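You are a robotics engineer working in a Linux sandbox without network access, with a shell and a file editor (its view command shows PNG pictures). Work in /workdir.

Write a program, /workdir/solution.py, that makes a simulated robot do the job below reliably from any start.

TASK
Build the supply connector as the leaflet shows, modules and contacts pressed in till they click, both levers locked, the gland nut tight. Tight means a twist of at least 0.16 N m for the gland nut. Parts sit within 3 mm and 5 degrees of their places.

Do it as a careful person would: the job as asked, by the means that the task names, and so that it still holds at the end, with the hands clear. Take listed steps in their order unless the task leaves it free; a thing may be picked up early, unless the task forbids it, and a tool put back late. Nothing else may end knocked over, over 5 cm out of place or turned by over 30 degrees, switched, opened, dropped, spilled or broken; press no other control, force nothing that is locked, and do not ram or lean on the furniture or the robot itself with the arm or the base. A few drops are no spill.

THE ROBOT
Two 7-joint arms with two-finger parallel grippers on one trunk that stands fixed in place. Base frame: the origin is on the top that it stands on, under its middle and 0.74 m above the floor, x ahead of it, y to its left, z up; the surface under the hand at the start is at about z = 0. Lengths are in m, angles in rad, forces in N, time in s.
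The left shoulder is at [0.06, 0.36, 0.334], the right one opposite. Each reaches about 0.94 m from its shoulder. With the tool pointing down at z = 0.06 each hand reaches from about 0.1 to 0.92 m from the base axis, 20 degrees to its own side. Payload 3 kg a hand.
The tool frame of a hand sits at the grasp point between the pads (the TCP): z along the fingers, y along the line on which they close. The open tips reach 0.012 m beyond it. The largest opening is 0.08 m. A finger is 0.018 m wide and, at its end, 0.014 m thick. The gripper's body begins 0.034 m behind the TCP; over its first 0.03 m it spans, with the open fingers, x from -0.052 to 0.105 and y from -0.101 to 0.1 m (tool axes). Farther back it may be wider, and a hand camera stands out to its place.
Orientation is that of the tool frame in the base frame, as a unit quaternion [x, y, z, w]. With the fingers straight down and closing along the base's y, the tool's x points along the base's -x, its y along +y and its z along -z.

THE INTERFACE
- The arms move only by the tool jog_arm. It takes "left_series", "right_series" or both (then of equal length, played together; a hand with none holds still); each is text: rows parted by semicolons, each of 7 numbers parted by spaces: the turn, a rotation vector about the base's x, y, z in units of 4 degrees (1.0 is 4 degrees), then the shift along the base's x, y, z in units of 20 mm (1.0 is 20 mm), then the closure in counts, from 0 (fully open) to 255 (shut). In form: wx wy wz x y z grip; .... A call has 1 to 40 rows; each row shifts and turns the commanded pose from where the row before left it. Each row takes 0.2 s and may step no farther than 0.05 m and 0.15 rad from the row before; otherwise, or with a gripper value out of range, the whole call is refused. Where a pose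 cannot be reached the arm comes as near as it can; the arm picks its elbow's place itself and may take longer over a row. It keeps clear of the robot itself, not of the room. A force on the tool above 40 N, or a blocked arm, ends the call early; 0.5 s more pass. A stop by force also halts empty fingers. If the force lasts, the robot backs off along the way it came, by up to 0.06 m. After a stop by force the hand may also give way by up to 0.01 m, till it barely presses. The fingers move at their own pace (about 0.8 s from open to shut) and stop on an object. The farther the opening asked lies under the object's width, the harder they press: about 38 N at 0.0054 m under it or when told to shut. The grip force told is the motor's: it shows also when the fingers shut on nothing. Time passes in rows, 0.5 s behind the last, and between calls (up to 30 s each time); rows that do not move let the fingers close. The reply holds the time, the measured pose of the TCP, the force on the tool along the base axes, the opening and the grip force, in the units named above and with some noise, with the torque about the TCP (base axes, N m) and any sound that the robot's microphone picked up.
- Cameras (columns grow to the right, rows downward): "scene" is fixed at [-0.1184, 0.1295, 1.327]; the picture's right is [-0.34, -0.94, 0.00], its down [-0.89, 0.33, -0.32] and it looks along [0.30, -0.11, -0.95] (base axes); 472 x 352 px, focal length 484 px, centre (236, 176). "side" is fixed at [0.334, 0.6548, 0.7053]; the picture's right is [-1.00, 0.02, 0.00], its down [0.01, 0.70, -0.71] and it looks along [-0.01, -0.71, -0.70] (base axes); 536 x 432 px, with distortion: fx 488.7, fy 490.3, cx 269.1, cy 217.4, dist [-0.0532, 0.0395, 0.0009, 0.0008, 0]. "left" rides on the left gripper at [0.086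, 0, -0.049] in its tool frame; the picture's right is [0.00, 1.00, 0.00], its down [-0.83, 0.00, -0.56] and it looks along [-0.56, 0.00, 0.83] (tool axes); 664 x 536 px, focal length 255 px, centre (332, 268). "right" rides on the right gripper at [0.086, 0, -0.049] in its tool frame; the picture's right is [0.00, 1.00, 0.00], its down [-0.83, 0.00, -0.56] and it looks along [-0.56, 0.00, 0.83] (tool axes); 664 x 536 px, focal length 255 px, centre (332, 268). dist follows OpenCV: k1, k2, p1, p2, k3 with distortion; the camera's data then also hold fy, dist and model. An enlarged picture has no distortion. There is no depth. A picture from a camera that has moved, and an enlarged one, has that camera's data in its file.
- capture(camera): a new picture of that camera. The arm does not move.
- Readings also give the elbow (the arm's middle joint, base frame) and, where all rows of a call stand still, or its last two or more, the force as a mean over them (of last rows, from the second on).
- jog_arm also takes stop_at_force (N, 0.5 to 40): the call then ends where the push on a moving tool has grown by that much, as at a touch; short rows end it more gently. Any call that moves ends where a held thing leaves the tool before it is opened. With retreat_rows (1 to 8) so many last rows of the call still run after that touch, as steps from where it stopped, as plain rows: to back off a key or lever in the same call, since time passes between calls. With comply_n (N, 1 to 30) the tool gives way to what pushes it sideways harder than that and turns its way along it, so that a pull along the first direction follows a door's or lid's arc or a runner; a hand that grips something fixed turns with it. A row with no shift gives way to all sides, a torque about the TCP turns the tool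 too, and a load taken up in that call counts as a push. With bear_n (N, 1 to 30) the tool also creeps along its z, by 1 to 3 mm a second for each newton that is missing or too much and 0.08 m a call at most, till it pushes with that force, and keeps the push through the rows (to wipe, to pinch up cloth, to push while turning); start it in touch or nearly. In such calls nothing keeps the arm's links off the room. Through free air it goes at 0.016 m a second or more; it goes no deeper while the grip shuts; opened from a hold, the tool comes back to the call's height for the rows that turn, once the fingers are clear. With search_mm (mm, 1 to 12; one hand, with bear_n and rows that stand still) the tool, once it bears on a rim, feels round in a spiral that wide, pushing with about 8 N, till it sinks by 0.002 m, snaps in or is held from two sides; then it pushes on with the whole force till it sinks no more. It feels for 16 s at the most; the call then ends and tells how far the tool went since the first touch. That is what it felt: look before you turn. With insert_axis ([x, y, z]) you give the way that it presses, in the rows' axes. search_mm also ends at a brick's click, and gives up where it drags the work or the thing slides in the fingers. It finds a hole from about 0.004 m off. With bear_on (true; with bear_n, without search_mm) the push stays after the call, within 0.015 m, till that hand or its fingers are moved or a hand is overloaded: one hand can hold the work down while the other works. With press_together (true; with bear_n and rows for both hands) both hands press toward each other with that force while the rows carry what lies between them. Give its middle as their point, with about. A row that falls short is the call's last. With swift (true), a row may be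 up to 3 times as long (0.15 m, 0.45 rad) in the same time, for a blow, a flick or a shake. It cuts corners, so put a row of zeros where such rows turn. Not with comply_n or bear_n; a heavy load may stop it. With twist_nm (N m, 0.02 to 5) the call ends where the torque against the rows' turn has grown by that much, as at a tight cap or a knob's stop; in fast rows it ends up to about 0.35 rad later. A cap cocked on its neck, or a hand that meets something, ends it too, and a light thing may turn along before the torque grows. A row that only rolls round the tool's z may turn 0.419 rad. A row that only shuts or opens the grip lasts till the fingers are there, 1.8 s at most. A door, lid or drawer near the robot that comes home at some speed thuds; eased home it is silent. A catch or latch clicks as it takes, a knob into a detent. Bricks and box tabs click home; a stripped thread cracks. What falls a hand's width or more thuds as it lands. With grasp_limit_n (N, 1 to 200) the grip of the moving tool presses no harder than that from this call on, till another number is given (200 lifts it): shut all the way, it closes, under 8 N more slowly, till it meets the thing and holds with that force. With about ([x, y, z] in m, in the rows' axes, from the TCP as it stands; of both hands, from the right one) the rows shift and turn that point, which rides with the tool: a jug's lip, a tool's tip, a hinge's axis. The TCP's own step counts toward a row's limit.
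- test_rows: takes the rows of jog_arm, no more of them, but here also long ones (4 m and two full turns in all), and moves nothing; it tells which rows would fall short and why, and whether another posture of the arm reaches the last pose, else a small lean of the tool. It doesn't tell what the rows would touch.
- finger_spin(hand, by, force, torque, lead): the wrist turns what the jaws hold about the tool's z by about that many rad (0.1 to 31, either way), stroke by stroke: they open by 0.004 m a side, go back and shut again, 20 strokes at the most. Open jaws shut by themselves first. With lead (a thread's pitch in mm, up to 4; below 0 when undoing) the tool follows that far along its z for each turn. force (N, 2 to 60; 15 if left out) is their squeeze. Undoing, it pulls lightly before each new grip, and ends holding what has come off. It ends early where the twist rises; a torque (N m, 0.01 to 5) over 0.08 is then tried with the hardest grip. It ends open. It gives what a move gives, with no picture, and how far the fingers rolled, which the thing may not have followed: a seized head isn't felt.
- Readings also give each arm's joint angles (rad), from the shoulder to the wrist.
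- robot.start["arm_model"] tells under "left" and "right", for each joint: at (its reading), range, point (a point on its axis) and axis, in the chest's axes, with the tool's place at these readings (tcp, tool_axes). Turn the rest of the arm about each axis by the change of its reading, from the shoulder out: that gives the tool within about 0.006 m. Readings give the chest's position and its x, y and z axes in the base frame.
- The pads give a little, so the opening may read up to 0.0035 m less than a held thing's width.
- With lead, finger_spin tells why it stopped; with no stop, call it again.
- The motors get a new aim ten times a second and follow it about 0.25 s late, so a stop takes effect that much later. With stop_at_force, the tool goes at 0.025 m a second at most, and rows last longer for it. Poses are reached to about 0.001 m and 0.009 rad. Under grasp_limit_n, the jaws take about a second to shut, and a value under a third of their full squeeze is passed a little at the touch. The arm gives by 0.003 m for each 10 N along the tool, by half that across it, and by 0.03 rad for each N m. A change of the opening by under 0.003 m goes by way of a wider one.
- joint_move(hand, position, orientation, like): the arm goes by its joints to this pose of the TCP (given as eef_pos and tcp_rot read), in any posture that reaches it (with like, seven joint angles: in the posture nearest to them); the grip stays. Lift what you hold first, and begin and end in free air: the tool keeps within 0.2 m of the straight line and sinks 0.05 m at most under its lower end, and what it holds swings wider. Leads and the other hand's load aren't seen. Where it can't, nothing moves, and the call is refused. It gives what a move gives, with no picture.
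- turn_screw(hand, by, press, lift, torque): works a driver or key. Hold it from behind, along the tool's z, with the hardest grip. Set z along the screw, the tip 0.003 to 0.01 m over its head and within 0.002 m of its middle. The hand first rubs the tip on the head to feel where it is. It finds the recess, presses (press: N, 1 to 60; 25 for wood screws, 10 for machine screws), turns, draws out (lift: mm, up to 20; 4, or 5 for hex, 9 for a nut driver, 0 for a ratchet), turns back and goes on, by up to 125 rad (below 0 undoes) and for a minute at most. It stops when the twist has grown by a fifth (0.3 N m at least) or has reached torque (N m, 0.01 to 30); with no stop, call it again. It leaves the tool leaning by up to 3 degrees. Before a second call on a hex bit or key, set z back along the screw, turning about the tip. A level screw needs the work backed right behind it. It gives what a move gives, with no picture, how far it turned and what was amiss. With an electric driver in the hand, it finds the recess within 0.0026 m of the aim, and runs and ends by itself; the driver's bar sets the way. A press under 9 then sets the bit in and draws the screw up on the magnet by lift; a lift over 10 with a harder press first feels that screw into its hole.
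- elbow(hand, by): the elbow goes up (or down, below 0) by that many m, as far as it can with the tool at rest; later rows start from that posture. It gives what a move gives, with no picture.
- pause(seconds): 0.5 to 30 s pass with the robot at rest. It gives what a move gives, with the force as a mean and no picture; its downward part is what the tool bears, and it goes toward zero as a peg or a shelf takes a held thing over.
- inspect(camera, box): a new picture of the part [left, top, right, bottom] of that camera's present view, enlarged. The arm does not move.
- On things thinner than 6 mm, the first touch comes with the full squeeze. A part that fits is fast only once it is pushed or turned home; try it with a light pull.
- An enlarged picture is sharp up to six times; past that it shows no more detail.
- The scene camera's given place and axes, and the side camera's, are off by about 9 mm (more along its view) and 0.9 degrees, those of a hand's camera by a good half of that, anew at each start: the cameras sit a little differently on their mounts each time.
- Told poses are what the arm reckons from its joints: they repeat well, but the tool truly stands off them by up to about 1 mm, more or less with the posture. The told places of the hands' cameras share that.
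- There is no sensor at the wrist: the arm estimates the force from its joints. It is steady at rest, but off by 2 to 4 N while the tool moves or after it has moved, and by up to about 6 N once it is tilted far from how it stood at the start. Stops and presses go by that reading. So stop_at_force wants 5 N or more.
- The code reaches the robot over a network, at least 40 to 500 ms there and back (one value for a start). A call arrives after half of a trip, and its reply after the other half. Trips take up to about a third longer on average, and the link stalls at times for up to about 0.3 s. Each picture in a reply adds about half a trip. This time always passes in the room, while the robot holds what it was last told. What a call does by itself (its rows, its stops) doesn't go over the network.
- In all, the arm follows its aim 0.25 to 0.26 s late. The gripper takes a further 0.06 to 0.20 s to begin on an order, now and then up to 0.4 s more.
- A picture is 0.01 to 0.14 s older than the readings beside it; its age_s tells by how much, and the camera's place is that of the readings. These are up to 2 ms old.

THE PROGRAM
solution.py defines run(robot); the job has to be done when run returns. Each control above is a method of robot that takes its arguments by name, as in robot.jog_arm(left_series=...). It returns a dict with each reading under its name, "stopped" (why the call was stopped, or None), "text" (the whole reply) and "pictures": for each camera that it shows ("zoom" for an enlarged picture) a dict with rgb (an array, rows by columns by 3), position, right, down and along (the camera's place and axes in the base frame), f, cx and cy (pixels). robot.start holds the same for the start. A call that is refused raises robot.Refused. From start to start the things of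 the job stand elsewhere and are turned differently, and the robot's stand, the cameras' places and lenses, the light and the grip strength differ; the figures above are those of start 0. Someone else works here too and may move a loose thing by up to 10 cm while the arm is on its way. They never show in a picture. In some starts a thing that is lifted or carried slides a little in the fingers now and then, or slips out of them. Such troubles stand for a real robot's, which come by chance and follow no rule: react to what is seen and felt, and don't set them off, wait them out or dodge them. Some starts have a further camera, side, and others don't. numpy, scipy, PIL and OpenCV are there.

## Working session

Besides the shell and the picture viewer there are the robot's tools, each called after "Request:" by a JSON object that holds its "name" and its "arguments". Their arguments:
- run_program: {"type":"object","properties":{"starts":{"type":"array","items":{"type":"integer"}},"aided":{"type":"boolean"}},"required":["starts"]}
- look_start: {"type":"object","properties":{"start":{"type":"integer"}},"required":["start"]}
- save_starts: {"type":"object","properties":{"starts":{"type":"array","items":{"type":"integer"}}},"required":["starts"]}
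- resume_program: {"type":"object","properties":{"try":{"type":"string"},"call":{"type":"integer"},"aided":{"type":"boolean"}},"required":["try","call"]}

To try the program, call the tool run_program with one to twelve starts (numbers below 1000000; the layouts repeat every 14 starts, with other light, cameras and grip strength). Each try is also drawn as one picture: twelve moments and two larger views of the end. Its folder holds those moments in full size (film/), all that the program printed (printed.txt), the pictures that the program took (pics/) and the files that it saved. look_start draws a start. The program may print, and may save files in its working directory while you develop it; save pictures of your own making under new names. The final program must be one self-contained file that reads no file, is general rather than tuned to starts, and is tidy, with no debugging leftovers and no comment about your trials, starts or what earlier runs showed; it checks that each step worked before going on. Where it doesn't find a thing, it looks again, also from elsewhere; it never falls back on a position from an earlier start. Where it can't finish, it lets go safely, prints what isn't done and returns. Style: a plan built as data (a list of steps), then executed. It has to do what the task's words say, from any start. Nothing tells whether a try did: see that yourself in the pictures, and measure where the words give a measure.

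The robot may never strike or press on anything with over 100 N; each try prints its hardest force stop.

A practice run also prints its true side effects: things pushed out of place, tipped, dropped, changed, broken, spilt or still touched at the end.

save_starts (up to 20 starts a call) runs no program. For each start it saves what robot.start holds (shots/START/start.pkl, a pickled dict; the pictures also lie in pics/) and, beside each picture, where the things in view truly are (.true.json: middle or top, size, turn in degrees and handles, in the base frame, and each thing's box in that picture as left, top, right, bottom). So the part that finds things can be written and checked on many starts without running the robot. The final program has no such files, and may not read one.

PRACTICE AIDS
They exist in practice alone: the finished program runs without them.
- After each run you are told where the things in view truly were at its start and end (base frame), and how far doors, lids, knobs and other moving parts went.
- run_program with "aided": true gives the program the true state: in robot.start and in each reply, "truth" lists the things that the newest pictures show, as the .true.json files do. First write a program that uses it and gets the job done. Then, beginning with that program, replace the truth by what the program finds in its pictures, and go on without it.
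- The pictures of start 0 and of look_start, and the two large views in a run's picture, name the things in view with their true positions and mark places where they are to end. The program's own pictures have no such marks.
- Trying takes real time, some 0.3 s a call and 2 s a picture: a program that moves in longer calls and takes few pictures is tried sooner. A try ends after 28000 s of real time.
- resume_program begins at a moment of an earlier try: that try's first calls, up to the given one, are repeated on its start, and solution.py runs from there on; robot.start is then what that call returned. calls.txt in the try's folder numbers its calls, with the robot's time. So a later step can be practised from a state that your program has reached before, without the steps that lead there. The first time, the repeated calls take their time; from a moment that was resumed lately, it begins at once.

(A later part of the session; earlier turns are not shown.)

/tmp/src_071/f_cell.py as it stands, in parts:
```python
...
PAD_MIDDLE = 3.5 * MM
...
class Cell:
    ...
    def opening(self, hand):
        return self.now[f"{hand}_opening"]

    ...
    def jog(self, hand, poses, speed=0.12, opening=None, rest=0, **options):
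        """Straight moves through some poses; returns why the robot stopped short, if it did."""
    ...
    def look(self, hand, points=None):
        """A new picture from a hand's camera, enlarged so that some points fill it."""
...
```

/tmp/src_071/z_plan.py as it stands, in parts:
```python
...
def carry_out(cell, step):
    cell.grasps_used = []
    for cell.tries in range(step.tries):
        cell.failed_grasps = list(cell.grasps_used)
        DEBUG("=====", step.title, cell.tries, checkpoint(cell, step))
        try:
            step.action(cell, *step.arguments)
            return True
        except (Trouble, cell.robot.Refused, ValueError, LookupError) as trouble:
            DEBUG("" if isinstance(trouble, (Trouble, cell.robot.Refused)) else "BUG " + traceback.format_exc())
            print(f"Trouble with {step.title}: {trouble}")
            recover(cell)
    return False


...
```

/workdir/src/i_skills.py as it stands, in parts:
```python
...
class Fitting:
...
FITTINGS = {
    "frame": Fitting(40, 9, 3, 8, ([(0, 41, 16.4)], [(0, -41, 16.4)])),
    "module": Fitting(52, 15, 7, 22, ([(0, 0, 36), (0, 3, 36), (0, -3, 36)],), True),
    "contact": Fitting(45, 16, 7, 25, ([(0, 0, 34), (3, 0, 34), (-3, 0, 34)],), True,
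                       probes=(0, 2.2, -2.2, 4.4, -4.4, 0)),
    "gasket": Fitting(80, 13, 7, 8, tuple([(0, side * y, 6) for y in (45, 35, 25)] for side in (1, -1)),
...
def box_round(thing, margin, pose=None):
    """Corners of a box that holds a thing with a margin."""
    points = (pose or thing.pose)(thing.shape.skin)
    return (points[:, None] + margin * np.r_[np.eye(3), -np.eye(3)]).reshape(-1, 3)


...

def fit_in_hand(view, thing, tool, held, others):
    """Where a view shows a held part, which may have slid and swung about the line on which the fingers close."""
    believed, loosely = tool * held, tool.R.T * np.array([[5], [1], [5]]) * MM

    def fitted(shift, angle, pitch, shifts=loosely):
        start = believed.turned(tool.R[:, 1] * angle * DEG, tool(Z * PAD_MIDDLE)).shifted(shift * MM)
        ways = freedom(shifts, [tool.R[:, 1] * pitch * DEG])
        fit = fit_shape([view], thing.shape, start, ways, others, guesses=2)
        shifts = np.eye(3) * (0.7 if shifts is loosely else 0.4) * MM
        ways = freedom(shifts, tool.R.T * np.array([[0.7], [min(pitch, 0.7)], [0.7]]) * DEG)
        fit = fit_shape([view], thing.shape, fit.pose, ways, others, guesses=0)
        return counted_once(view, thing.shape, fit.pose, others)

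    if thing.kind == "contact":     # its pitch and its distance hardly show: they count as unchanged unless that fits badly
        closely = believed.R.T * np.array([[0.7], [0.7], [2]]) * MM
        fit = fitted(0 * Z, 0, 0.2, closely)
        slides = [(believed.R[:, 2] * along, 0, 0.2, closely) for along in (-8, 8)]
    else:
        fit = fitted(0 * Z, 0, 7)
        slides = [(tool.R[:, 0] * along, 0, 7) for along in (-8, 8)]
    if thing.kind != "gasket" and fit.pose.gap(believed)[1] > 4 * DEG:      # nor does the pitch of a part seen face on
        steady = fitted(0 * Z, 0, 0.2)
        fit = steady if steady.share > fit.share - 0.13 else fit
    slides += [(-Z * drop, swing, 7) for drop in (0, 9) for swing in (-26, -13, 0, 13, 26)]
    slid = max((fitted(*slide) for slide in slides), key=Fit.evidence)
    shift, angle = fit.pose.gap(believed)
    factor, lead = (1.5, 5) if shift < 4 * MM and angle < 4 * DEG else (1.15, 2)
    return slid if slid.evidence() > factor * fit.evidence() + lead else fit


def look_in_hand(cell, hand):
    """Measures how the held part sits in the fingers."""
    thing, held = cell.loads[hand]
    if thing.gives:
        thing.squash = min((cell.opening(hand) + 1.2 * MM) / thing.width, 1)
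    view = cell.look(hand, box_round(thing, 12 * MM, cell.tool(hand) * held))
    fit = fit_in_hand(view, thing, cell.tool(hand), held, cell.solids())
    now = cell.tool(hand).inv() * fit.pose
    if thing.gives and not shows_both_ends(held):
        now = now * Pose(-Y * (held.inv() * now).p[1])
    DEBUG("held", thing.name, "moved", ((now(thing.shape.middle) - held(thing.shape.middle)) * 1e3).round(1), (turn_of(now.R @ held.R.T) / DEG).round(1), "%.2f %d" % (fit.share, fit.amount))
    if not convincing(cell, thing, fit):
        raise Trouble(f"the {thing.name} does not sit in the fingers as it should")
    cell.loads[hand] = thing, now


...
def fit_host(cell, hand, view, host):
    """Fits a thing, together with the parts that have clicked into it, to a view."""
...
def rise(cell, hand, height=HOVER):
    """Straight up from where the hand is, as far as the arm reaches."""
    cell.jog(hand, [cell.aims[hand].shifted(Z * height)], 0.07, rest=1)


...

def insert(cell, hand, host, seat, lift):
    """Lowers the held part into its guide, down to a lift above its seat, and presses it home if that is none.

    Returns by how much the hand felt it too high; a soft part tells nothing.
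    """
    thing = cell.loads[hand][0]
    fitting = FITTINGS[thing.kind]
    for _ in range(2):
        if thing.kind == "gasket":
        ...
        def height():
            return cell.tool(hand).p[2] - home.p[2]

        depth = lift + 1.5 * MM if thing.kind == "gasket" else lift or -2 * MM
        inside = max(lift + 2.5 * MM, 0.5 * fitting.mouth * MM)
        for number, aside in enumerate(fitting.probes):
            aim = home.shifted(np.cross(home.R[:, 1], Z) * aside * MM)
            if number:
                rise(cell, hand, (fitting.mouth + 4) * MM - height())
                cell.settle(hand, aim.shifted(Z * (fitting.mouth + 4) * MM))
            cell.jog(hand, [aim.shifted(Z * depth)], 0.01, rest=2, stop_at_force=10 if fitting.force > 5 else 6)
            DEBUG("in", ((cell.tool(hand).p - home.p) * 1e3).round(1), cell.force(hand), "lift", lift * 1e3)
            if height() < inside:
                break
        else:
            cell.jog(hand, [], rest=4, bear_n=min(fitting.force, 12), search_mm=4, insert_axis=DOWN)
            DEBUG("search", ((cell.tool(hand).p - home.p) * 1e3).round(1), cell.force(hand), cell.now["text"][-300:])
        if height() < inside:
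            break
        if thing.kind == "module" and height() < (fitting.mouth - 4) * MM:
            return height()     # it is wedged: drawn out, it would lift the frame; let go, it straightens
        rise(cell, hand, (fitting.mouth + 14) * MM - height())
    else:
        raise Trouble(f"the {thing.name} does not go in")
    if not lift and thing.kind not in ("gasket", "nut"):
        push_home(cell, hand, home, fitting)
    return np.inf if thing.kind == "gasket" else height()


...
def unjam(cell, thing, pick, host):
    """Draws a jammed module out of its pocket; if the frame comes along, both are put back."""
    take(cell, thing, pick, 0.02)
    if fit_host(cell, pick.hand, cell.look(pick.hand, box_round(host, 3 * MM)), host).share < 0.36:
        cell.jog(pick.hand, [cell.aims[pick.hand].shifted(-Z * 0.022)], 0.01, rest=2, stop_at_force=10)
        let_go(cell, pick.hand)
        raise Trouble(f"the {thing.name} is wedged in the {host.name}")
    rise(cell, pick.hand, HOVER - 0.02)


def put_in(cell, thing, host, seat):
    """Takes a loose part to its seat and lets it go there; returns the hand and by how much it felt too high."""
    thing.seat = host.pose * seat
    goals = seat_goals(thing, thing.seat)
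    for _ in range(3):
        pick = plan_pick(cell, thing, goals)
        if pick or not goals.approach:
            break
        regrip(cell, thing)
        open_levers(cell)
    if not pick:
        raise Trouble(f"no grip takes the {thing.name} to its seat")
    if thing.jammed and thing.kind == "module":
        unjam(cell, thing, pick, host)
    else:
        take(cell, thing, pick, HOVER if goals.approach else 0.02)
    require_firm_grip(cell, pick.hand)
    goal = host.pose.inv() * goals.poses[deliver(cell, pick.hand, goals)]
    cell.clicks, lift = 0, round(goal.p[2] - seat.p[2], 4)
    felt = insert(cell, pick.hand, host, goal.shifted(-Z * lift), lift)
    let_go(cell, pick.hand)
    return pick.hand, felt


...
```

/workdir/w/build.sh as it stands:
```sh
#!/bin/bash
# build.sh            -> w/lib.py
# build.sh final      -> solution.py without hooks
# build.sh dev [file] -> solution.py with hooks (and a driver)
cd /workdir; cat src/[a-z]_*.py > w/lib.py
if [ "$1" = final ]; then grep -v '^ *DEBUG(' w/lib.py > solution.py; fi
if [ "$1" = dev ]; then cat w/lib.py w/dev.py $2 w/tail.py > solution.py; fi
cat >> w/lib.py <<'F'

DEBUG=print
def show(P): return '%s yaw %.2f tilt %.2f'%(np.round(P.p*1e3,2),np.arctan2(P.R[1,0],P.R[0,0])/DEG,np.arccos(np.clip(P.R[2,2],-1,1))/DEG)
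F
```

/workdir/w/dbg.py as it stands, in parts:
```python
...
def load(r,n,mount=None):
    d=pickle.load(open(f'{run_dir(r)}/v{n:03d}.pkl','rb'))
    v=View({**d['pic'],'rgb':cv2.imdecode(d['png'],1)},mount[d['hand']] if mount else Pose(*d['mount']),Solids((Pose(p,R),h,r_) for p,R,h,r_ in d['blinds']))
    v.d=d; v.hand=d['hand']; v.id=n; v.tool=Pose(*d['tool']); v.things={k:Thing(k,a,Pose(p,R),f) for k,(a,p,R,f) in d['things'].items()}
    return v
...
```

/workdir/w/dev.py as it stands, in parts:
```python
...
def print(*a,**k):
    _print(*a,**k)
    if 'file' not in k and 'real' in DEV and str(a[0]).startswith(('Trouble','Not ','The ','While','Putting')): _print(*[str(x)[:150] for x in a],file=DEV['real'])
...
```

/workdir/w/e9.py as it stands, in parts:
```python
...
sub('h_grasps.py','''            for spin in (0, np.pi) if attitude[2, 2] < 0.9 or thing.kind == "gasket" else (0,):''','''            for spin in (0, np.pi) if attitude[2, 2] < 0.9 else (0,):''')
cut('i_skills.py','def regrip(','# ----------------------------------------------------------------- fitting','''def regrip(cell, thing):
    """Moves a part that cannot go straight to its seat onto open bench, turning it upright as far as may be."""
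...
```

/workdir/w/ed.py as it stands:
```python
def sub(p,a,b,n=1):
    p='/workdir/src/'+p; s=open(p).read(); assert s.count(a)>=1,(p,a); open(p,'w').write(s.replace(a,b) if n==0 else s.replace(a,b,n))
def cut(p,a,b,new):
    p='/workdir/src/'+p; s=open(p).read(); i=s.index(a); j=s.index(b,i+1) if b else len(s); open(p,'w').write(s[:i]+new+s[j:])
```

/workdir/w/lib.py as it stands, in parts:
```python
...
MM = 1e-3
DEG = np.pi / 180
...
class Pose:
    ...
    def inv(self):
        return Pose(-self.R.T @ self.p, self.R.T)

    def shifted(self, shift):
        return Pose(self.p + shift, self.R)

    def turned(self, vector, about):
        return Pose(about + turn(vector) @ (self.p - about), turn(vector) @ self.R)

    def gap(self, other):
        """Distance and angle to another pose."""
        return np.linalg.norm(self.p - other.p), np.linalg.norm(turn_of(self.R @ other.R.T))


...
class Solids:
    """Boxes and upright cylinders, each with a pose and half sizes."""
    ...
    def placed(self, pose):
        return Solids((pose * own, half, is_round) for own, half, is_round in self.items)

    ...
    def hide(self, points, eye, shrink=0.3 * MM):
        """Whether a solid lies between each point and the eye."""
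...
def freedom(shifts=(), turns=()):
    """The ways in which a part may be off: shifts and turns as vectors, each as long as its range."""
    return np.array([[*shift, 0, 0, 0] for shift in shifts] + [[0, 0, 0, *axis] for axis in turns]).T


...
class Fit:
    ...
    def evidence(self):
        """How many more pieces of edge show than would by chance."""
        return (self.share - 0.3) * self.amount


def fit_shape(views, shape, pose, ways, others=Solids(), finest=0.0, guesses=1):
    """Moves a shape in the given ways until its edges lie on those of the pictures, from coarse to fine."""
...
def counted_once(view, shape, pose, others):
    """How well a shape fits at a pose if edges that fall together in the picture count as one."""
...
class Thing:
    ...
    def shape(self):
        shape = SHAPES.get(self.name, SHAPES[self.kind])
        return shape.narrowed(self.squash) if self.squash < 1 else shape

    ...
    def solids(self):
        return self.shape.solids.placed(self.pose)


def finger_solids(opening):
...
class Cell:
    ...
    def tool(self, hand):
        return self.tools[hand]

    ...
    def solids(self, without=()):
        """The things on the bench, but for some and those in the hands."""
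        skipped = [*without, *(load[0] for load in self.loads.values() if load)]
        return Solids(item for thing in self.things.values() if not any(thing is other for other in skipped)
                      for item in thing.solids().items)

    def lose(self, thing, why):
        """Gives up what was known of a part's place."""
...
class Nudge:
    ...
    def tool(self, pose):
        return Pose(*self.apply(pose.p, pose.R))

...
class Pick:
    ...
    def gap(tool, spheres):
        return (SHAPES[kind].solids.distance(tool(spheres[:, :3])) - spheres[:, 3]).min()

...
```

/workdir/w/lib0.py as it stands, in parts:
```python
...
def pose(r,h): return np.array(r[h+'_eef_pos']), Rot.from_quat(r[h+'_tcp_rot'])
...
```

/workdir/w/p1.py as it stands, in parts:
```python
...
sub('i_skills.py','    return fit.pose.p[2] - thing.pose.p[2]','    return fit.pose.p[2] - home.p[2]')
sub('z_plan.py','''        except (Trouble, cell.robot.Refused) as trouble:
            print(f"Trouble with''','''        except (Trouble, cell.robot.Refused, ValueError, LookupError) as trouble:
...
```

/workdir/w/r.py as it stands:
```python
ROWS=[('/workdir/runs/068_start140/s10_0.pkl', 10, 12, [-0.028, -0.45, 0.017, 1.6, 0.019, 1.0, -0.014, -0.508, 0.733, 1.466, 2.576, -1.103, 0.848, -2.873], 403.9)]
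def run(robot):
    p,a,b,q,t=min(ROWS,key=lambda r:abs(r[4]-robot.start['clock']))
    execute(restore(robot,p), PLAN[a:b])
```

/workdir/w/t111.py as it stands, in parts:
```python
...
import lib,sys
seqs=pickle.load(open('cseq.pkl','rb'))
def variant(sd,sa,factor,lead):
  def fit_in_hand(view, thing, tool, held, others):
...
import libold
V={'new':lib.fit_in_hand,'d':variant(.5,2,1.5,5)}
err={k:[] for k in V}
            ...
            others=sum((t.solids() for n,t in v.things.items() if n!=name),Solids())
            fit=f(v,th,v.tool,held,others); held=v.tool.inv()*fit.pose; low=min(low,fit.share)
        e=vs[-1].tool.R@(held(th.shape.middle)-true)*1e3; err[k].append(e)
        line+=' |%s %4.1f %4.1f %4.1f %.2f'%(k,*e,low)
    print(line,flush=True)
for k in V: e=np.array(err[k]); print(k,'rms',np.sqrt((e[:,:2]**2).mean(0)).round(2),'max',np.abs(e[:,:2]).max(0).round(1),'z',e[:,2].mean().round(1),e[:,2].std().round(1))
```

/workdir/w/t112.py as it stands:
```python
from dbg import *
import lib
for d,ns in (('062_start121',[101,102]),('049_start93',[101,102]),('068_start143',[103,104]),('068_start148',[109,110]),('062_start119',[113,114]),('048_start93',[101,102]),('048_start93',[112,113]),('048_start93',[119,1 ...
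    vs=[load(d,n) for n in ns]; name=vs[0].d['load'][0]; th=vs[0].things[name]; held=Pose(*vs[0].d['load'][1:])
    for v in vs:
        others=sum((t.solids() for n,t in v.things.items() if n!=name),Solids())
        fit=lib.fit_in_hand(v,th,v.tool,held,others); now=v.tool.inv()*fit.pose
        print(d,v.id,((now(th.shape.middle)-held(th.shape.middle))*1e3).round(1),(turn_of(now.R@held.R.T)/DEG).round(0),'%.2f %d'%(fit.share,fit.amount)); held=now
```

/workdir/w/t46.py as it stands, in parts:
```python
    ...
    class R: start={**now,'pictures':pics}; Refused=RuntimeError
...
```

```bash
cd /workdir/w && python - <<'E'
s=open('t111.py').read()
s=s.replace("V={'new':lib.fit_in_hand,'d':variant(.5,2,1.5,5)}","V={'new':lib.fit_in_hand,'pad':lambda v,th,tool,held,o:lib.fit_in_hand(v,th,tool,held,o+finger_solids(v.d['opening']-2*MM).placed(tool))}")
s=s.replace("err[k].append(e)","err[k].append(np.r_[e,low])").replace("e[:,2].std().round(1))","e[:,2].std().round(1),'low',np.sort(e[:,3])[:8].round(2),e[:,3].mean().round(2))")
open('t111.py','w').write(s)
s=open('t112.py').read().replace("th,v.tool,held,others)","th,v.tool,held,others+finger_solids(v.d['opening']-2*MM).placed(v.tool))"); open('t112.py','w').write(s)
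E
(python t111.py 0 > o1.txt & python t111.py 1 > o2.txt; wait); tail -n 2 o1.txt o2.txt; cat o1.txt o2.txt | grep -E "159|_start111"; python t112.py
```

```text
==> o1.txt <==
new rms [0.69 1.32] max [1.4 2.1] z -1.6 1.0 low [0.37 0.4  0.4  0.42 0.42 0.43 0.43 0.44] 0.47
pad rms [0.64 1.34] max [1.2 2.4] z -1.5 1.1 low [0.48 0.49 0.5  0.51 0.51 0.53 0.53 0.54] 0.56

==> o2.txt <==
new rms [0.62 0.86] max [1.4 1.8] z -1.4 2.4 low [0.33 0.34 0.38 0.38 0.4  0.4  0.41 0.42] 0.46
pad rms [0.64 0.94] max [1.6 2. ] z -1.3 2.5 low [0.28 0.32 0.43 0.45 0.47 0.47 0.47 0.5 ] 0.54
062_start111 107 |new  0.5 -1.4 -2.6 0.44 |pad  0.5 -1.4 -2.6 0.51
062_start111 113 |new -0.0 -0.2  1.1 0.33 |pad -0.3 -0.2  1.1 0.28
071_start159 113 |new -0.9  1.0 -0.5 0.34 |pad  0.7  2.0  1.3 0.32
062_start121 101 [-1.   0.2 -1.2] [-0.  0.  0.] 0.17 27
062_start121 102 [-0.8 -0.4 -0.2] [ 0. -0. -0.] 0.19 27
049_start93 101 [-2.3 -1.6  6. ] [ 0. 33. -0.] 0.37 42
049_start93 102 [-2.   0.2 -0.8] [-0. -0. -0.] 0.28 39
068_start143 103 [ 1.2 -0.4 -1. ] [-1. -0.  0.] 0.78 44
068_start143 104 [-1.4  0.2  0.3] [0. 0. 0.] 0.52 44
068_start148 109 [-0.3  0.1  0.7] [-0. -0.  0.] 0.43 30
068_start148 110 [-0.6  0.5  0.6] [-1. -0.  0.] 0.43 31
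062_start119 113 [ 1.6 -0.  -2. ] [-0.  1. -0.] 0.72 40
062_start119 114 [ 0.2  0.1 -0.1] [ 0.  0. -0.] 0.73 41
048_start93 101 [-6.5  0.2 -7.1] [-0. -0.  0.] 0.34 25
048_start93 102 [-0.1  0.3  0.2] [ 0. -0. -0.] 0.23 28
048_start93 112 [ 0.5  0.4 -0.4] [ 0.  0. -0.] 0.76 33
048_start93 113 [ 0.2  0.  -0.1] [-0.  0. -0.] 0.79 33
048_start93 119 [-0.1  0.5  0.7] [ 0.  0. -0.] 0.47 33
048_start93 120 [ 1.   0.1 -0.6] [-0.  0.  0.] 0.63 33
```

```bash
cd /workdir/w && grep -n "def in_sight" -A8 ../src/*.py; cat > t114.py <<'E'
from dbg import *
import lib
seqs=pickle.load(open('cseq.pkl','rb'))
for d,s in seqs:
    if d[14:17]<'052': continue
    hs=[e for e in s if e[0]=='h'][:5]; vs=[load(d,e[1]) for e in hs]
    name=vs[0].d['load'][0]; th=vs[0].things[name]; held=Pose(*vs[0].d['load'][1:]); line=d[14:]; show_=False
    for v in vs:
        others=sum((t.solids() for n,t in v.things.items() if n!=name),Solids())
        pts=(v.tool*held)(th.shape.skin); hid=others.hide(pts,v.pose.p).mean()
        if hid>0 or '159' in d or 't111' in d: show_=True
        if show_ or v is not vs[-1]:
            fit=lib.fit_in_hand(v,th,v.tool,held,others+finger_solids(v.d['opening']-2*MM).placed(v.tool)); now=v.tool.inv()*fit.pose
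            line+=' | %d hid %.2f %s %.2f'%(v.id,hid,((now.p-held.p)*1e3).round(0).astype(int),fit.share); held=now
    if show_: print(line.replace('  ',' '),flush=True)
E
timeout 500 python t114.py
```

```text
../src/g_find.py:175:def in_sight(view, points, solids):
../src/g_find.py-176-    """Which of some points, close together, a view shows."""
../src/g_find.py-177-    seen, middle = view.holds(points, 6), points.mean(0)
../src/g_find.py-178-    if seen.any():
../src/g_find.py-179-        screens = (solids + view.blinds).near_line(view.pose.p, middle, np.linalg.norm(points - middle, axis=1).max())
../src/g_find.py-180-        seen &= ~screens.hide(points + unit(view.pose.p - points) * 2 * MM, view.pose.p)
../src/g_find.py-181-    return seen
../src/g_find.py-182-
../src/g_find.py-183-
053_start100 | 106 hid 0.00 [1 0 0] 0.73 | 107 hid 0.00 [0 0 0] 0.52 | 109 hid 0.00 [0 0 0] 0.48 | 111 hid 0.09 [0 0 0] 0.52 | 113 hid 0.09 [0 0 0] 0.53
053_start99 | 107 hid 0.00 [ 0 1 -1] 0.62 | 108 hid 0.00 [0 0 0] 0.59 | 110 hid 0.09 [ 1 0 -1] 0.56
062_start111 | 107 hid 0.00 [-1 0 0] 0.51 | 108 hid 0.00 [0 0 0] 0.63 | 110 hid 0.00 [0 0 0] 0.67
062_start111 | 113 hid 0.00 [0 0 0] 0.61 | 114 hid 0.00 [-1 0 0] 0.64 | 116 hid 0.00 [ 0 -1 0] 0.58 | 118 hid 0.00 [0 1 0] 0.61 | 120 hid 0.00 [ 0 -1 0] 0.55
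071_start155 | 110 hid 0.00 [-1 0 0] 0.61 | 111 hid 0.00 [0 0 0] 0.53 | 113 hid 0.09 [1 0 0] 0.53
071_start159 | 107 hid 0.00 [0 0 0] 0.59 | 108 hid 0.00 [0 0 0] 0.68 | 110 hid 0.00 [0 0 0] 0.73
071_start159 | 113 hid 0.00 [ 0 -1 0] 0.51 | 114 hid 0.00 [1 0 0] 0.41 | 116 hid 0.00 [ 0 -1 -1] 0.34 | 118 hid 0.09 [0 0 0] 0.32 | 120 hid 0.09 [1 0 0] 0.45
071_start159 | 134 hid 0.00 [ 1 0 -1] 0.42 | 135 hid 0.00 [0 0 0] 0.50 | 137 hid 0.00 [0 0 0] 0.48 | 139 hid 0.00 [0 0 0] 0.43 | 141 hid 0.00 [0 0 0] 0.43
```

```bash
cd /workdir/w && cat > t115.py <<'E'
import re,glob,numpy as np,collections,sys
H=collections.defaultdict(list)
for d in sorted(sum((glob.glob('/workdir/runs/%s*'%r) for r in sys.argv[1:]),[])):
    try: L=open(d+'/calls.log',errors='ignore').read().split('\n')
    except: continue
    if '071_start159' in d: continue
    step=''
    for l in L:
        if l.startswith('====='): step=l[6:34]
        w=d[14:].replace('start','')
        m=re.match(r'(host|held|loose|seated) (.*?) +(\[|moved).* (\S+) (\d+)( clicks \d+)?$',l)
        if m: H[m[1],m[2].split()[-1]].append((float(m[4]),int(m[5]),w))
        if l.startswith('search [') or l.startswith('pressed') and 'gasket' not in step or l.startswith('push 3') or l.startswith('push 29') or l.startswith('BUG') or l.startswith('While') or l.startswith('Putting'): print(w,step,'|',l[:48])
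for k,v in sorted(H.items()): v.sort(); print(k,len(v),'median %.2f'%v[len(v)//2][0],' '.join('%.2f/%d@%s'%e for e in v[:3]))
E
python t115.py 062 063 064 071
```

```text
Traceback (most recent call last):
  File "/workdir/w/t115.py", line 12, in <module>
    if m: H[m[1],m[2].split()[-1]].append((float(m[4]),int(m[5]),w))
                                           ~~~~~^^^^^^
ValueError: could not convert string to float: 'clicks'
```

```bash
cd /workdir/w && sed -i 's/\.\* (\\S+) (\\d+)( clicks/.* (\\d\\.\\d\\d) (\\d+)( clicks/' t115.py && python t115.py 062 063 064 071
```

```text
062_110 the black module in the fram | search [-3.6  5.6  8.2] [  6.7 -12.7   6. ] 014,
062_110 the black module in the fram | search [4.5 3.8 7.4] [-7.3 -7.1  7.1] -0.014, 0.
062_110 the black module in the fram | push 29 [3.7 3.1 7.4] [-0.4  0.3  4.4] 0
062_110 the black module in the fram | push 29 [ 0.2 -5.6 -4.9] [-2.2 -3.9 24.4] 0
062_110 the black module in the fram | pressed -4.9 [-2.2 -3.9 24.4] 0
062_110 the black module in the fram | push 29 [-0.  -2.4 -4.8] [-5.5  3.9 26.9] 0
062_110 the black module in the fram | pressed -4.8 [-5.5  3.9 26.9] 0
062_110 the green module in the fram | search [-3.  -6.7 18.7] [0.1 0.3 1.9]  1.17]
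062_110 the green module in the fram | search [ 0.5  2.  21.2] [ 0.3 -1.4  0.7] 6, 0.71
062_110 the green module in the fram | search [-1.5  0.3  7.9] [ 0.6 -0.1  1.3] 4.57, 0
062_110 the green module in the fram | search [-1.3  1.1  8. ] [ 0.7 -0.3  0.9] 2.17, 2
062_110 the white module in the fram | push 29 [-0.1 -1.9 -1.1] [-0.9  0.3  4.2] 0
062_110 the white module in the fram | pressed -1.1 [-0.9  0.3  4.2] 0
062_110 the white module in the fram | push 29 [ 0.  -1.9 -1.1] [ 0.6 -0.1  4.8] 0
062_110 the white module in the fram | pressed -1.1 [ 0.6 -0.1  4.8] 0
062_110 the white module in the fram | push 29 [ 0.1 -1.8 -1. ] [0.1 0.3 4.7] 0
062_110 the white module in the fram | pressed -1.0 [0.1 0.3 4.7] 0
062_110 the first contact in the bla | push 32 [  0.    0.1 -15.8] [-0.8  0.2  0.5] 0
062_110 the first contact in the bla | push 32 [  0.1   0.2 -16.8] [0.8 0.  1.6] 0
062_110 the first contact in the bla | pressed -16.8 [0.8 0.  1.6] 0
062_111 the second contact in the bl | search [-3.8 -0.3  9.2] [-2.   0.2  0.3] 7]
062_111 the hood on the housing 0 st | Putting the hood down by feel.
062_111 the plug in the hood 0 step  | pressed -0.2 [ 0.  -1.   2.4] 0
062_111 the nut on the hood 0 step 1 | search [-0.  -0.6  0.1] [-0.7 -0.9  0.7] , -0.49
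062_118 the beige module in the fram | search [-0.2  1.7  0.8] [-2.7  0.1  1. ] 0.93]
062_118 the blue module in the frame | pressed 0.5 [-1.6 -0.2  1. ] 1
062_118 the green module in the fram | search [ 0.8  0.4 -0.1] [-2.6  1.8  2.5] -0.23]
062_118 the gasket on the housing 1  | While clearing the left hand: the gasket slipped
062_118 the plug in the hood 0 step  | search [3.5 3.3 2.6] [-1.4 -0.7  2.1] 1.91]
062_118 the plug in the hood 0 step  | pressed -0.0 [-0.4 -0.9  1.4] 0
062_118 the nut on the hood 0 step 1 | search [3.5 0.3 0.7] [-0.7 -0.8  1.3]  1.34]
062_119 the beige module in the fram | search [-0.1 -0.2  0.5] [ 0.  -0.6  1.2] 
062_119 the second contact in the bl | pressed -0.4 [ 0.  -0.3  3.9] 1
062_119 the plug in the hood 0 step  | pressed -0.3 [2.  0.1 1. ] 0
062_119 the nut on the hood 0 step 1 | search [-0.5 -0.2  0. ] [-0.6 -0.3  0.9] 77]
062_121 the blue module in the frame | search [ 0.1 -0.8  0.7] [-0.5  0.5  1.4]  -0.68]
062_121 the black module in the fram | search [0.1 0.5 2.8] [-0.5  0.3 -0.1] 63, 0.45]
062_121 the orange module in the fra | pressed -0.2 [ 1.2 -1.1  0. ] 1
062_121 the plug in the hood 0 step  | pressed -0.4 [ 0.   0.  -0.2] 0
063_110 the green module in the fram | search [-0.5  0.3  0.7] [-1.4  1.9  0.7] 6]
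063_122 the beige module in the fram | search [ 0.8 -0.2  2. ] [-0.2  0.6 -2.4] , 0.64,
063_122 the hood on the housing 1 st | While clearing the right hand: the hood slipped 
063_122 the hood on the housing 2 st | search [2.3 2.5 2.2] [ 0.2  0.  -2.6] 0.08, -2.4
063_122 the plug in the hood 0 step  | pressed -0.9 [ 0.7 -1.3  0.4] 0
063_124 the beige module in the fram | search [0.4 0.3 0.9] [ 1.1 -0.9  0.2] .3, 1.93]
063_126 the orange module in the fra | search [-0.6  0.2  5.6] [ 0.8 -0.2  1.7] , 0.62]
063_126 the orange module in the fra | pressed -0.5 [-0.2  0.6  1.7] 1
063_86 the blue module in the frame | pressed -0.8 [ 0.6 -0.3  0.2] 1
063_86 the first contact in the bla | pressed -1.0 [1.1 1.1 2.8] 1
063_86 the plug in the hood 0 step  | pressed -0.7 [0.7 0.3 1.4] 0
064_127 the beige module in the fram | search [-0.4 -0.1  1.2] [-0.2  0.6  0.9]  0.73]
064_127 the black module in the fram | search [-0.3  0.3 -0.2] [0.7 1.  0.8] 0.49]
064_127 the plug in the hood 0 step  | pressed -0.3 [-0.6 -0.9  1.3] 0
064_129 the plug in the hood 0 step  | pressed -0.5 [-1.6 -1.3 -0.1] 0
064_130 the orange module in the fra | pressed 0.3 [-1.8  0.8  1.1] 1
064_130 the plug in the hood 0 step  | pressed 0.2 [-1.1  0.   1. ] 0
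064_131 the beige module in the fram | search [0.1 0.7 3.3] [ 0.2 -0.7  1.5]  0.33, 1.1
064_131 the beige module in the fram | pressed 0.2 [-0.2 -1.5  1.2] 1
064_131 the blue module in the frame | search [-0.2  0.2  0.5] [ 0.  -0.7  1.1] , 0.08,
064_131 the black module in the fram | search [ 0.2  0.7 -0.2] [ 1.5 -2.5  2.3] 4, 2.18
064_131 the green module in the fram | search [0.1 0.7 0.5] [-0.9 -0.3  0.3] .97, 0.85]
064_131 the white module in the fram | search [-0.1  0.6  0.4] [0.6 0.1 1.6] 1.16, 2.53
064_131 the gasket on the housing 0  | While clearing the right hand: the gasket cannot
064_131 the gasket on the housing 0  | While clearing the right hand: the gasket cannot
064_131 the gasket on the housing 0  | While clearing the right hand: the gasket cannot
064_131 the plug in the hood 0 step  | pressed 0.0 [-1.1 -1.3  1.4] 0
064_134 the green module in the fram | search [0.5 0.6 0.2] [-1.2  0.   0.4]  0.55]
064_134 the plug in the hood 0 step  | pressed -0.7 [-1.  -1.6  1.8] 0
071_154 the green module in the fram | search [-0.1  0.2  0.3] [-1.  -0.8  0.2] 69, 0.1
071_154 the orange module in the fra | pressed -0.1 [ 0.7 -1.2  4.5] 1
071_154 the plug in the hood 0 step  | pressed -0.4 [0.7 0.4 1.5] 0
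071_155 the beige module in the fram | search [-0.8  0.4  0.8] [0.1 0.7 0.4]  1.36, 0.8
071_155 the plug in the hood 0 step  | pressed -0.4 [ 0.1 -0.7 -1.6] 0
071_156 the blue module in the frame | pressed -0.6 [ 0.4 -0.5  2.4] 1
071_156 the plug in the hood 0 step  | pressed -0.6 [0.2 0.3 2.4] 0
071_157 the beige module in the fram | search [-0.1  0.1  0.5] [ 0.  -0.8  2.3] .71, 1.
071_157 the black module in the fram | search [-0.3 -0.  -0.3] [-1.8 -1.6  3. ] 88, 1.0
071_157 the orange module in the fra | search [-0.2  1.2  0.4] [-1.8 -0.7  2.8] 1, 1.19
071_157 the first contact in the bla | pressed -0.9 [-0.2  0.1  4. ] 1
071_157 the hood on the housing 0 st | pressed 0.3 [-0.2 -0.3  0.7] 0
071_157 the hood on the housing 0 st | pressed -0.3 [-1.4 -0.9  3.1] 0
071_157 the plug in the hood 0 step  | pressed -0.8 [-1.5 -1.   3.6] 0
071_157 the nut on the hood 1 step 1 | search [0.3 0.6 0.4] [-1.8 -0.1  0.4]  2.94, 1.5
071_158 the beige module in the fram | search [-0.2  1.6  0.6] [-0.4  0.7 -0.3] .99, 2.
071_158 the black module in the fram | search [ 0.1  0.4 -0.4] [-1.1  0.5 -0.7] , 1.93,
071_158 the orange module in the fra | pressed -0.7 [-1.1  0.7  1.1] 1
071_158 the plug in the hood 0 step  | pressed -0.8 [ 0.1 -0.1  1.3] 0
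071_160 the beige module in the fram | pressed 0.3 [-1.3  0.   2.6] 1
071_160 the first contact in the bla | pressed -0.2 [0.2 1.5 3.4] 1
071_160 the plug in the hood 0 step  | pressed 0.0 [0.9 0.  0.3] 0
('held', 'contact') 139 median 0.51 0.34/41@062_111 0.37/43@062_121 0.38/40@063_86
('held', 'frame') 64 median 0.69 0.58/285@071_155 0.58/289@071_155 0.60/276@063_126
('held', 'gasket') 121 median 0.62 0.43/14@062_118 0.51/211@063_124 0.51/214@071_154
('held', 'hood') 68 median 0.76 0.27/166@062_111 0.38/209@062_111 0.54/196@071_158
('held', 'module') 426 median 0.63 0.49/104@071_157 0.49/122@062_110 0.50/110@071_157
('held', 'nut') 69 median 0.69 0.56/73@063_122 0.56/101@062_121 0.57/114@062_121
('held', 'plug') 62 median 0.63 0.56/73@062_121 0.56/75@062_121 0.57/54@063_86
('host', 'frame') 284 median 0.62 0.21/296@062_110 0.28/452@071_158 0.32/553@071_154
('host', 'hood') 181 median 0.70 0.49/103@063_124 0.56/169@064_130 0.57/171@071_155
('host', 'housing') 315 median 0.64 0.00/0@062_118 0.00/0@063_122 0.00/0@071_160
('host', 'module') 98 median 0.62 0.13/77@062_111 0.17/64@062_111 0.17/87@062_111
('loose', 'contact') 46 median 0.63 0.47/13@062_110 0.50/54@062_121 0.51/43@062_119
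('loose', 'frame') 23 median 0.76 0.22/294@063_124 0.67/344@062_121 0.69/285@071_155
('loose', 'gasket') 28 median 0.71 0.62/113@062_118 0.63/262@063_122 0.64/260@071_156
('loose', 'hood') 25 median 0.76 0.64/223@062_119 0.65/230@071_154 0.66/193@062_118
('loose', 'module') 144 median 0.67 0.20/149@062_110 0.21/148@062_110 0.53/166@062_110
('loose', 'nut') 24 median 0.71 0.62/125@064_131 0.63/105@062_121 0.64/116@062_119
('loose', 'plug') 20 median 0.76 0.66/80@071_156 0.68/80@063_86 0.70/84@071_160
('seated', 'frame') 21 median 0.75 0.68/272@071_155 0.69/268@063_126 0.70/269@063_122
('seated', 'gasket') 20 median 0.85 0.61/149@071_155 0.62/113@071_156 0.64/149@071_154
('seated', 'hood') 20 median 0.73 0.53/217@063_86 0.57/169@062_118 0.58/216@063_110
('seated', 'nut') 20 median 0.76 0.64/91@062_121 0.65/125@062_111 0.66/114@063_122
('seated', 'plug') 20 median 0.65 0.58/61@071_155 0.58/63@064_131 0.60/62@062_111
```

```bash
cd /workdir/w && python - <<'E'
from ed import *
cut('i_skills.py','def fit_in_hand','def look_in_hand','''def fit_in_hand(view, thing, tool, held, others):
    """Where a view shows a held part, which may have slid and swung about the line on which the fingers close."""
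    believed, loosely = tool * held, tool.R.T * np.array([[5], [1], [5]]) * MM

    def fitted(shift, angle, pitch, shifts=loosely):
        start = believed.turned(tool.R[:, 1] * angle * DEG, tool(Z * PAD_MIDDLE)).shifted(shift * MM)
        ways = freedom(shifts, [tool.R[:, 1] * pitch * DEG])
        fit = fit_shape([view], thing.shape, start, ways, others, guesses=2)
        shifts = np.eye(3) * (0.7 if shifts is loosely else 0.4) * MM
        ways = freedom(shifts, tool.R.T * np.array([[0.7], [min(pitch, 0.7)], [0.7]]) * DEG)
        fit = fit_shape([view], thing.shape, fit.pose, ways, others, guesses=0)
        return counted_once(view, thing.shape, fit.pose, others)

    # A contact's pitch and distance hardly show, nor the pitch of a part seen face on: they count as unchanged
    # unless that fits badly.
    if thing.kind == "contact":
        closely = believed.R.T * np.array([[0.7], [0.7], [2]]) * MM
        fit = fitted(0 * Z, 0, 0.2, closely)
        slides = [(believed.R[:, 2] * along, 0, 0.2, closely) for along in (-8, 8)]
    else:
        fit = fitted(0 * Z, 0, 7)
        slides = [(tool.R[:, 0] * along, 0, 7) for along in (-8, 8)]
    if thing.kind != "gasket" and fit.pose.gap(believed)[1] > 4 * DEG:
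        steady = fitted(0 * Z, 0, 0.2)
        fit = steady if steady.share > fit.share - 0.13 else fit
    slides += [(-Z * drop, swing, 7) for drop in (0, 9) for swing in (-26, -13, 0, 13, 26)]
    slid = max((fitted(*slide) for slide in slides), key=Fit.evidence)
    shift, angle = fit.pose.gap(believed)
    factor, lead = (1.5, 5) if shift < 4 * MM and angle < 4 * DEG else (1.15, 2)
    return slid if slid.evidence() > factor * fit.evidence() + lead else fit


''')
sub('i_skills.py','''    fit = fit_in_hand(view, thing, cell.tool(hand), held, cell.solids())
''','''    others = cell.solids()
    if thing.kind == "contact":     # the edges of the pads would pass for its own
        others += finger_solids(cell.opening(hand) - 2 * MM).placed(cell.tool(hand))
    fit = fit_in_hand(view, thing, cell.tool(hand), held, others)
''')
sub('i_skills.py','''def insert(cell, hand, host, seat, lift):''','''def came_along(cell, hand, host, height):
    """Whether a host has been lifted by a part that was to be drawn out of it; if so, lowers both by that height."""
    lifted = fit_host(cell, hand, cell.look(hand, box_round(host, 3 * MM)), host).share < 0.36
    if lifted:
        cell.jog(hand, [cell.aims[hand].shifted(-Z * (height + 2 * MM))], 0.01, rest=2, stop_at_force=10)
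    return lifted


def insert(cell, hand, host, seat, lift):''')
sub('i_skills.py','''            return cell.tool(hand).p[2] - home.p[2]

        depth = lift + 1.5 * MM if thing.kind == "gasket" else lift or -2 * MM
        inside = max(lift + 2.5 * MM, 0.5 * fitting.mouth * MM)
''','''            return cell.tool(hand).p[2] - home.p[2]

        def is_in():
            return height() < max(lift + 2.5 * MM, 0.5 * fitting.mouth * MM) or fitting.clicks and cell.clicks

        depth = lift + 1.5 * MM if thing.kind == "gasket" else lift or -2 * MM
''')
sub('i_skills.py','if height() < inside:','if is_in():',0)
sub('i_skills.py','''        rise(cell, hand, (fitting.mouth + 14) * MM - height())
    else:''','''        way_out = (fitting.mouth + 14) * MM - height()
        rise(cell, hand, way_out)
        if fitting.clicks and came_along(cell, hand, host, way_out):
            return height()
    else:''')
sub('i_skills.py','''    if fit_host(cell, pick.hand, cell.look(pick.hand, box_round(host, 3 * MM)), host).share < 0.36:
        cell.jog(pick.hand, [cell.aims[pick.hand].shifted(-Z * 0.022)], 0.01, rest=2, stop_at_force=10)
''','''    if came_along(cell, pick.hand, host, 0.02):
''')
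E
sed -n '/^def fit_part/,$p' ../src/i_skills.py; grep -n "__iadd__\|def __add__" -A3 ../src/*.py; grep -n "def solids" -A8 ../src/f_cell.py
```

```text
def fit_part(cell, name, host_name, seat):
    """Puts a part into its seat on a host, presses it home and checks that it is."""
    if name not in cell.things:
        search(cell, cell.last_seen)
    if name not in cell.things:
        raise Trouble(f"the {name} is nowhere to be seen")
    thing, host = cell.things[name], cell.things[host_name]
    fitting, hand, felt = FITTINGS[thing.kind], None, np.inf
    open_levers(cell)
    if thing.jammed or not in_guide(thing, host.pose * seat):
        hand, felt = put_in(cell, thing, host, seat)
    thing.pose = host.pose * seat
    if not is_home(cell, hand, thing, host, seat, felt):
        hand, heights = press(cell, thing, host, seat)
        if heights.min() < -3.2 * MM and not (fitting.clicks and cell.clicks):
            cell.lose(thing, "is not in its seat")
        if heights.max() > 5 * MM:
            thing.pose = thing.pose.shifted(Z * heights.mean())
            look_closely(cell, thing)
            thing.jammed = off_by(thing, host.pose * seat) > 4 * MM
        if heights.max() > 5 * MM or not is_home(cell, hand, thing, host, seat, heights.max()):
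            raise Trouble(f"the {name} does not go home")
    thing.fitted, thing.latched_in = True, host_name * fitting.clicks


# ------------------------------------------------------- levers and the nut

def lever_path(base, name, R, angles):
    """Tool poses that keep the pads on a lever's roller at some angles; a hand that isn't level stays further back."""
    depth = PAD_MIDDLE + 0.025 * abs(R[2, 1])
    return [Pose((base * lever_pose(name, angle)).p - R[:, 2] * depth, R) for angle in angles]


def reach_lever(cell, lever, start, end):
    """Brings an open hand before a lever that is to be swung between two angles; returns the hand and its axes.

    Close to the foot of an arm the hand has to tip sideways.
    """
    outward, options = cell.housing.R @ rot(Z, LEVERS[lever.name]) @ Y, []
    for hand, lean, side, tip in product(HANDS, np.radians([25, 15, 35, 45, 55]), (1, -1), np.radians([0, 6, -6])):
        along, closing = -Z * np.cos(lean) - outward * np.sin(lean), side * np.cross(outward, Z)
        R = np.c_[np.cross(closing, along), closing, along] @ rot(X, tip)
        path = lever_path(cell.housing, lever.name, R, np.linspace(end, start, 5))
        path = [backed(path[0], 0.04), *path, backed(path[-1])]
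        space = cell.space(hand, [lever], other_at_rest=True)
        slack = space.tool_slack(np.array([tool.p for tool in path]), R, WIDEST, 5 * MM * bool(tip)).min()
        q, cost = cell.ranked(hand, *space.postures_along(path), REST_POSTURE) if slack > 0 else ((), ())
        if len(q):
            cost = 0.5 * cost[0] + 3 * abs(lean - 25 * DEG) + 30 * abs(tip) + 3 * MM / (slack + MM)
            options.append((cost, len(options), hand, R, q))
    if not options:
        raise Trouble(f"no hand can get at the {lever.name}")
    _, _, hand, R, q = sorted(options)[cell.tries // 2 % len(options)]
    DEBUG("lever", hand, R[:, 2], R[:, 1], [round(option[0], 1) for option in sorted(options)])
    cell.take_turn(hand)
    cell.set_fingers(hand, WIDEST, grasp_limit_n=FULL_GRIP)
    cell.go(hand, q)
    return hand, R


def grips_lever(cell, hand):
    return abs(cell.set_fingers(hand, 0) - LEVER_WIDTH) < 5 * MM


def swing_lever(cell, lever, start, end):
    """Takes a lever by the ends of its roller and swings it from one angle to another, or to a stop before that.

    Returns the angle that it is felt to stay at, and whether it has met a stop.
    """
    hand, R = reach_lever(cell, lever, start, np.clip(end, 0, LEVER_TRAVEL))
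    base = look_at_host(cell, hand, cell.things["housing"])
    angles = np.linspace(start, end, round(abs(end - start) / (4 * DEG)) + 1)
    path, outcome = lever_path(base, lever.name, R, angles), None
    cell.settle(hand, backed(path[0], 0.035))
    cell.jog(hand, [path[0]], 0.025, rest=2, stop_at_force=8)
    if cell.tool(hand).gap(path[0])[0] < 4 * MM and grips_lever(cell, hand):
        unloaded = cell.force(hand)
        stopped = (cell.jog(hand, path[:-4], 0.025, stop_at_force=30)
                   or cell.jog(hand, path[-4:], 0.008, rest=2, stop_at_force=20))
        angle = np.clip(angles[np.argmin([cell.tool(hand).gap(tool)[0] for tool in path])], 0, LEVER_TRAVEL)
        at_stop = stopped or np.linalg.norm(cell.force(hand) - unloaded) > 10
        DEBUG("swung", ((cell.tool(hand).p - path[-1].p) * 1e3).round(1), cell.force(hand), cell.opening(hand), angle / DEG, at_stop)
        lever.pose, cell.aims[hand] = cell.housing * lever_pose(lever.name, angle), cell.tool(hand)
        cell.set_fingers(hand, WIDEST)
        outcome = (angle, at_stop) if grips_lever(cell, hand) else None
    cell.set_fingers(hand, WIDEST)
    cell.jog(hand, [backed(cell.tool(hand), 0.04)], 0.06, rest=2)
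    if not outcome:
        raise Trouble(f"the {lever.name} is not where it should be")
    return outcome


def set_lever(cell, lever, angle):
    """Swings a lever to an angle short of locking; the hand goes a little further to make up for friction."""
    raised = lever.pose.gap(cell.housing * lever_pose(lever.name, 0))[1]
    if abs(raised - angle) > 6 * DEG:
        reached, _ = swing_lever(cell, lever, raised, angle + np.copysign(2 * DEG, angle - raised))
        if abs(reached - angle) > 6 * DEG:
            raise Trouble(f"the {lever.name} sticks")


def hood_is_on(cell):
    return "hood" in cell.things and cell.things["hood"].fitted


def open_levers(cell):
    if not hood_is_on(cell):
        for name in LEVERS:
            set_lever(cell, cell.things[name], 0)


def lock_lever(cell, name):
    """Swings a lever up to its stop and feels that it stays there."""
    start = (0, 1, 0, 0.5)[cell.tries % 4] * LEVER_TRAVEL
    angle, at_stop = swing_lever(cell, cell.things[name], start, LEVER_TRAVEL + 8 * DEG)
    if not at_stop or angle < LEVER_TRAVEL - 6 * DEG:
        raise Trouble(f"the {name} is not locked")


def nut_in(cell, hand, nut, hood):
    """Looks how the nut sits on the hood's thread."""
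    view = cell.look(hand, box_round(nut, 0.03))
    base = host_in(cell, hand, view, hood)
    start = base * hood.pose.inv() * nut.pose
    ways = freedom([X * MM, Y * MM, Z * 5 * MM], [Z * 12 * DEG])
    fit = max((fit_shape([view], nut.shape, start * Pose(R=rot(Z, yaw * DEG)), ways, cell.solids([nut]), guesses=2)
               for yaw in (0, 20, -20)), key=lambda fit: fit.share)
    DEBUG("nut", show(base.inv() * fit.pose), "%.2f" % fit.share)
    if fit.share < 0.3:
        cell.lose(nut, "is not on the thread")
    return fit.pose, (base.inv() * fit.pose).p[2]


def tighten_nut(cell, seat, home, twist):
    """Screws the nut down from its seat on the thread to its home height, until it takes a twist."""
    if "nut" not in cell.things or not cell.things["nut"].fitted:
        fit_part(cell, "nut", "hood", seat)
    nut, hood = cell.things["nut"], cell.things["hood"]
    grip = Pose(Z * (11.5 * MM + PAD_MIDDLE), pointing_down(90 * DEG))
    tools = [twin * grip for twin in twins(nut, nut.pose)]
    hand, number = reach(cell, tools, np.zeros(len(tools)), 0.052, [nut])
    pose, _ = nut_in(cell, hand, nut, hood)
    tool = min((twin * grip for twin in twins(nut, pose)), key=lambda tool: tool.gap(tools[number])[1])
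    cell.settle(hand, tool.shifted(Z * 0.03))
    if cell.jog(hand, [tool], 0.025, rest=2, stop_at_force=8) and cell.tool(hand).gap(tool)[0] > 3 * MM:
        raise Trouble("the fingers do not get round the nut")
    tight = 0
    for _ in range(5):
        reply = cell.ask("finger_spin", hand=hand, by=3.0 if tight else 20.0, force=15, torque=twist, lead=1.5)
        DEBUG("spun", ((cell.tool(hand).p - tool.p) * 1e3).round(1), cell.joints(hand)[6], reply["text"][-400:])
        tight = tight + 1 if "rose to the torque" in reply["text"] else 0
        if tight == 2:
            break
    cell.aims[hand], cell.openings[hand] = cell.tool(hand), max(cell.opening(hand), 0.05)
    rise(cell, hand)
    _, height = nut_in(cell, hand, nut, hood)
    nut.pose = hood.pose * Pose(Z * np.clip(height, home, seat.p[2]))
    if tight < 2 or height > home + 2.2 * MM:
        raise Trouble("the nut is not tight")
../src/a_head.py:101:    def __add__(self, other):
../src/a_head.py-102-        return Solids(self.items + other.items)
../src/a_head.py-103-
../src/a_head.py-104-    def placed(self, pose):
39:    def solids(self):
40-        return self.shape.solids.placed(self.pose)
41-
42-
43-def finger_solids(opening):
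44-    half = opening / 2 / MM
45-    solids = block(21, 101, (-130, -34))
46-    for side in (-1, 1):
47-        solids += block(9.5, sorted((side * (half + 0.3), side * (half + 15.5))), (-8, 13))
--
105:    def solids(self, without=()):
106-        """The things on the bench, but for some and those in the hands."""
107-        skipped = [*without, *(load[0] for load in self.loads.values() if load)]
108-        return Solids(item for thing in self.things.values() if not any(thing is other for other in skipped)
109-                      for item in thing.solids().items)
110-
111-    def lose(self, thing, why):
112-        """Gives up what was known of a part's place."""
113-        for hand, load in self.loads.items():
```

```bash
cd /workdir/w && python - <<'E'
from ed import *
sub('i_skills.py','''        if heights.min() < -3.2 * MM and not (fitting.clicks and cell.clicks):
            cell.lose(thing, "is not in its seat")
        if heights.max() > 5 * MM:
''','''        latched = fitting.clicks and cell.clicks
        if heights.min() < -3.2 * MM and not latched:
            cell.lose(thing, "is not in its seat")
        if heights.max() > 5 * MM and not latched:
''')
sub('i_skills.py','''    if thing.jammed and thing.kind == "module":''','''    if thing.jammed and FITTINGS[thing.kind].clicks:''')
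sub('i_skills.py','''Draws a jammed module out of its pocket; if''','''Draws a jammed module or contact out; if''')
sub('z_plan.py','''    cell.grasps_used = []
''','''    cell.grasps_used, cell.clicks = [], 0
''')
E
./build.sh dev; grep -n "STATE 13_0" ../runs/071_start159/calls.log; cat mkr.py; python mkr.py 071_start159:13_0:13; cat r.py | head -30
```

```text
640:STATE 13_0 call 339
"mkr.py RUN:TAG:END ... -> driver that resumes whichever state fits"
import sys,glob,pickle
rows=[]
for a in sys.argv[1:]:
    r,tag,end=a.split(':'); d=sorted(glob.glob(f'/workdir/runs/{r}*'))[-1]; p=f'{d}/s{tag}.pkl'
    s=pickle.load(open(p,'rb')); rows.append((p,int(tag.split('_')[0]),int(end),s[3]['left_joint angles']+s[3]['right_joint angles'],s[3]['clock'])); print(d.split('/')[-1],'call',s[1])
open('/workdir/w/r.py','w').write(f'''ROWS={rows!r}
def run(robot):
    p,a,b,q,t=min(ROWS,key=lambda r:abs(r[4]-robot.start['clock']))
    execute(restore(robot,p), PLAN[a:b])
''')
071_start159 call 339
ROWS=[('/workdir/runs/071_start159/s13_0.pkl', 13, 13, [0.906, 0.361, 0.298, 2.152, -0.154, 0.658, 1.836, -0.002, -0.447, 0.002, 1.595, 0.002, 1.005, -0.005], 640.1)]
def run(robot):
    p,a,b,q,t=min(ROWS,key=lambda r:abs(r[4]-robot.start['clock']))
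    execute(restore(robot,p), PLAN[a:b])
```

```bash
cd /workdir/w && python mkr.py 071_start159:13_0:14 && ./build.sh dev w/r.py
```

```text
071_start159 call 339
```

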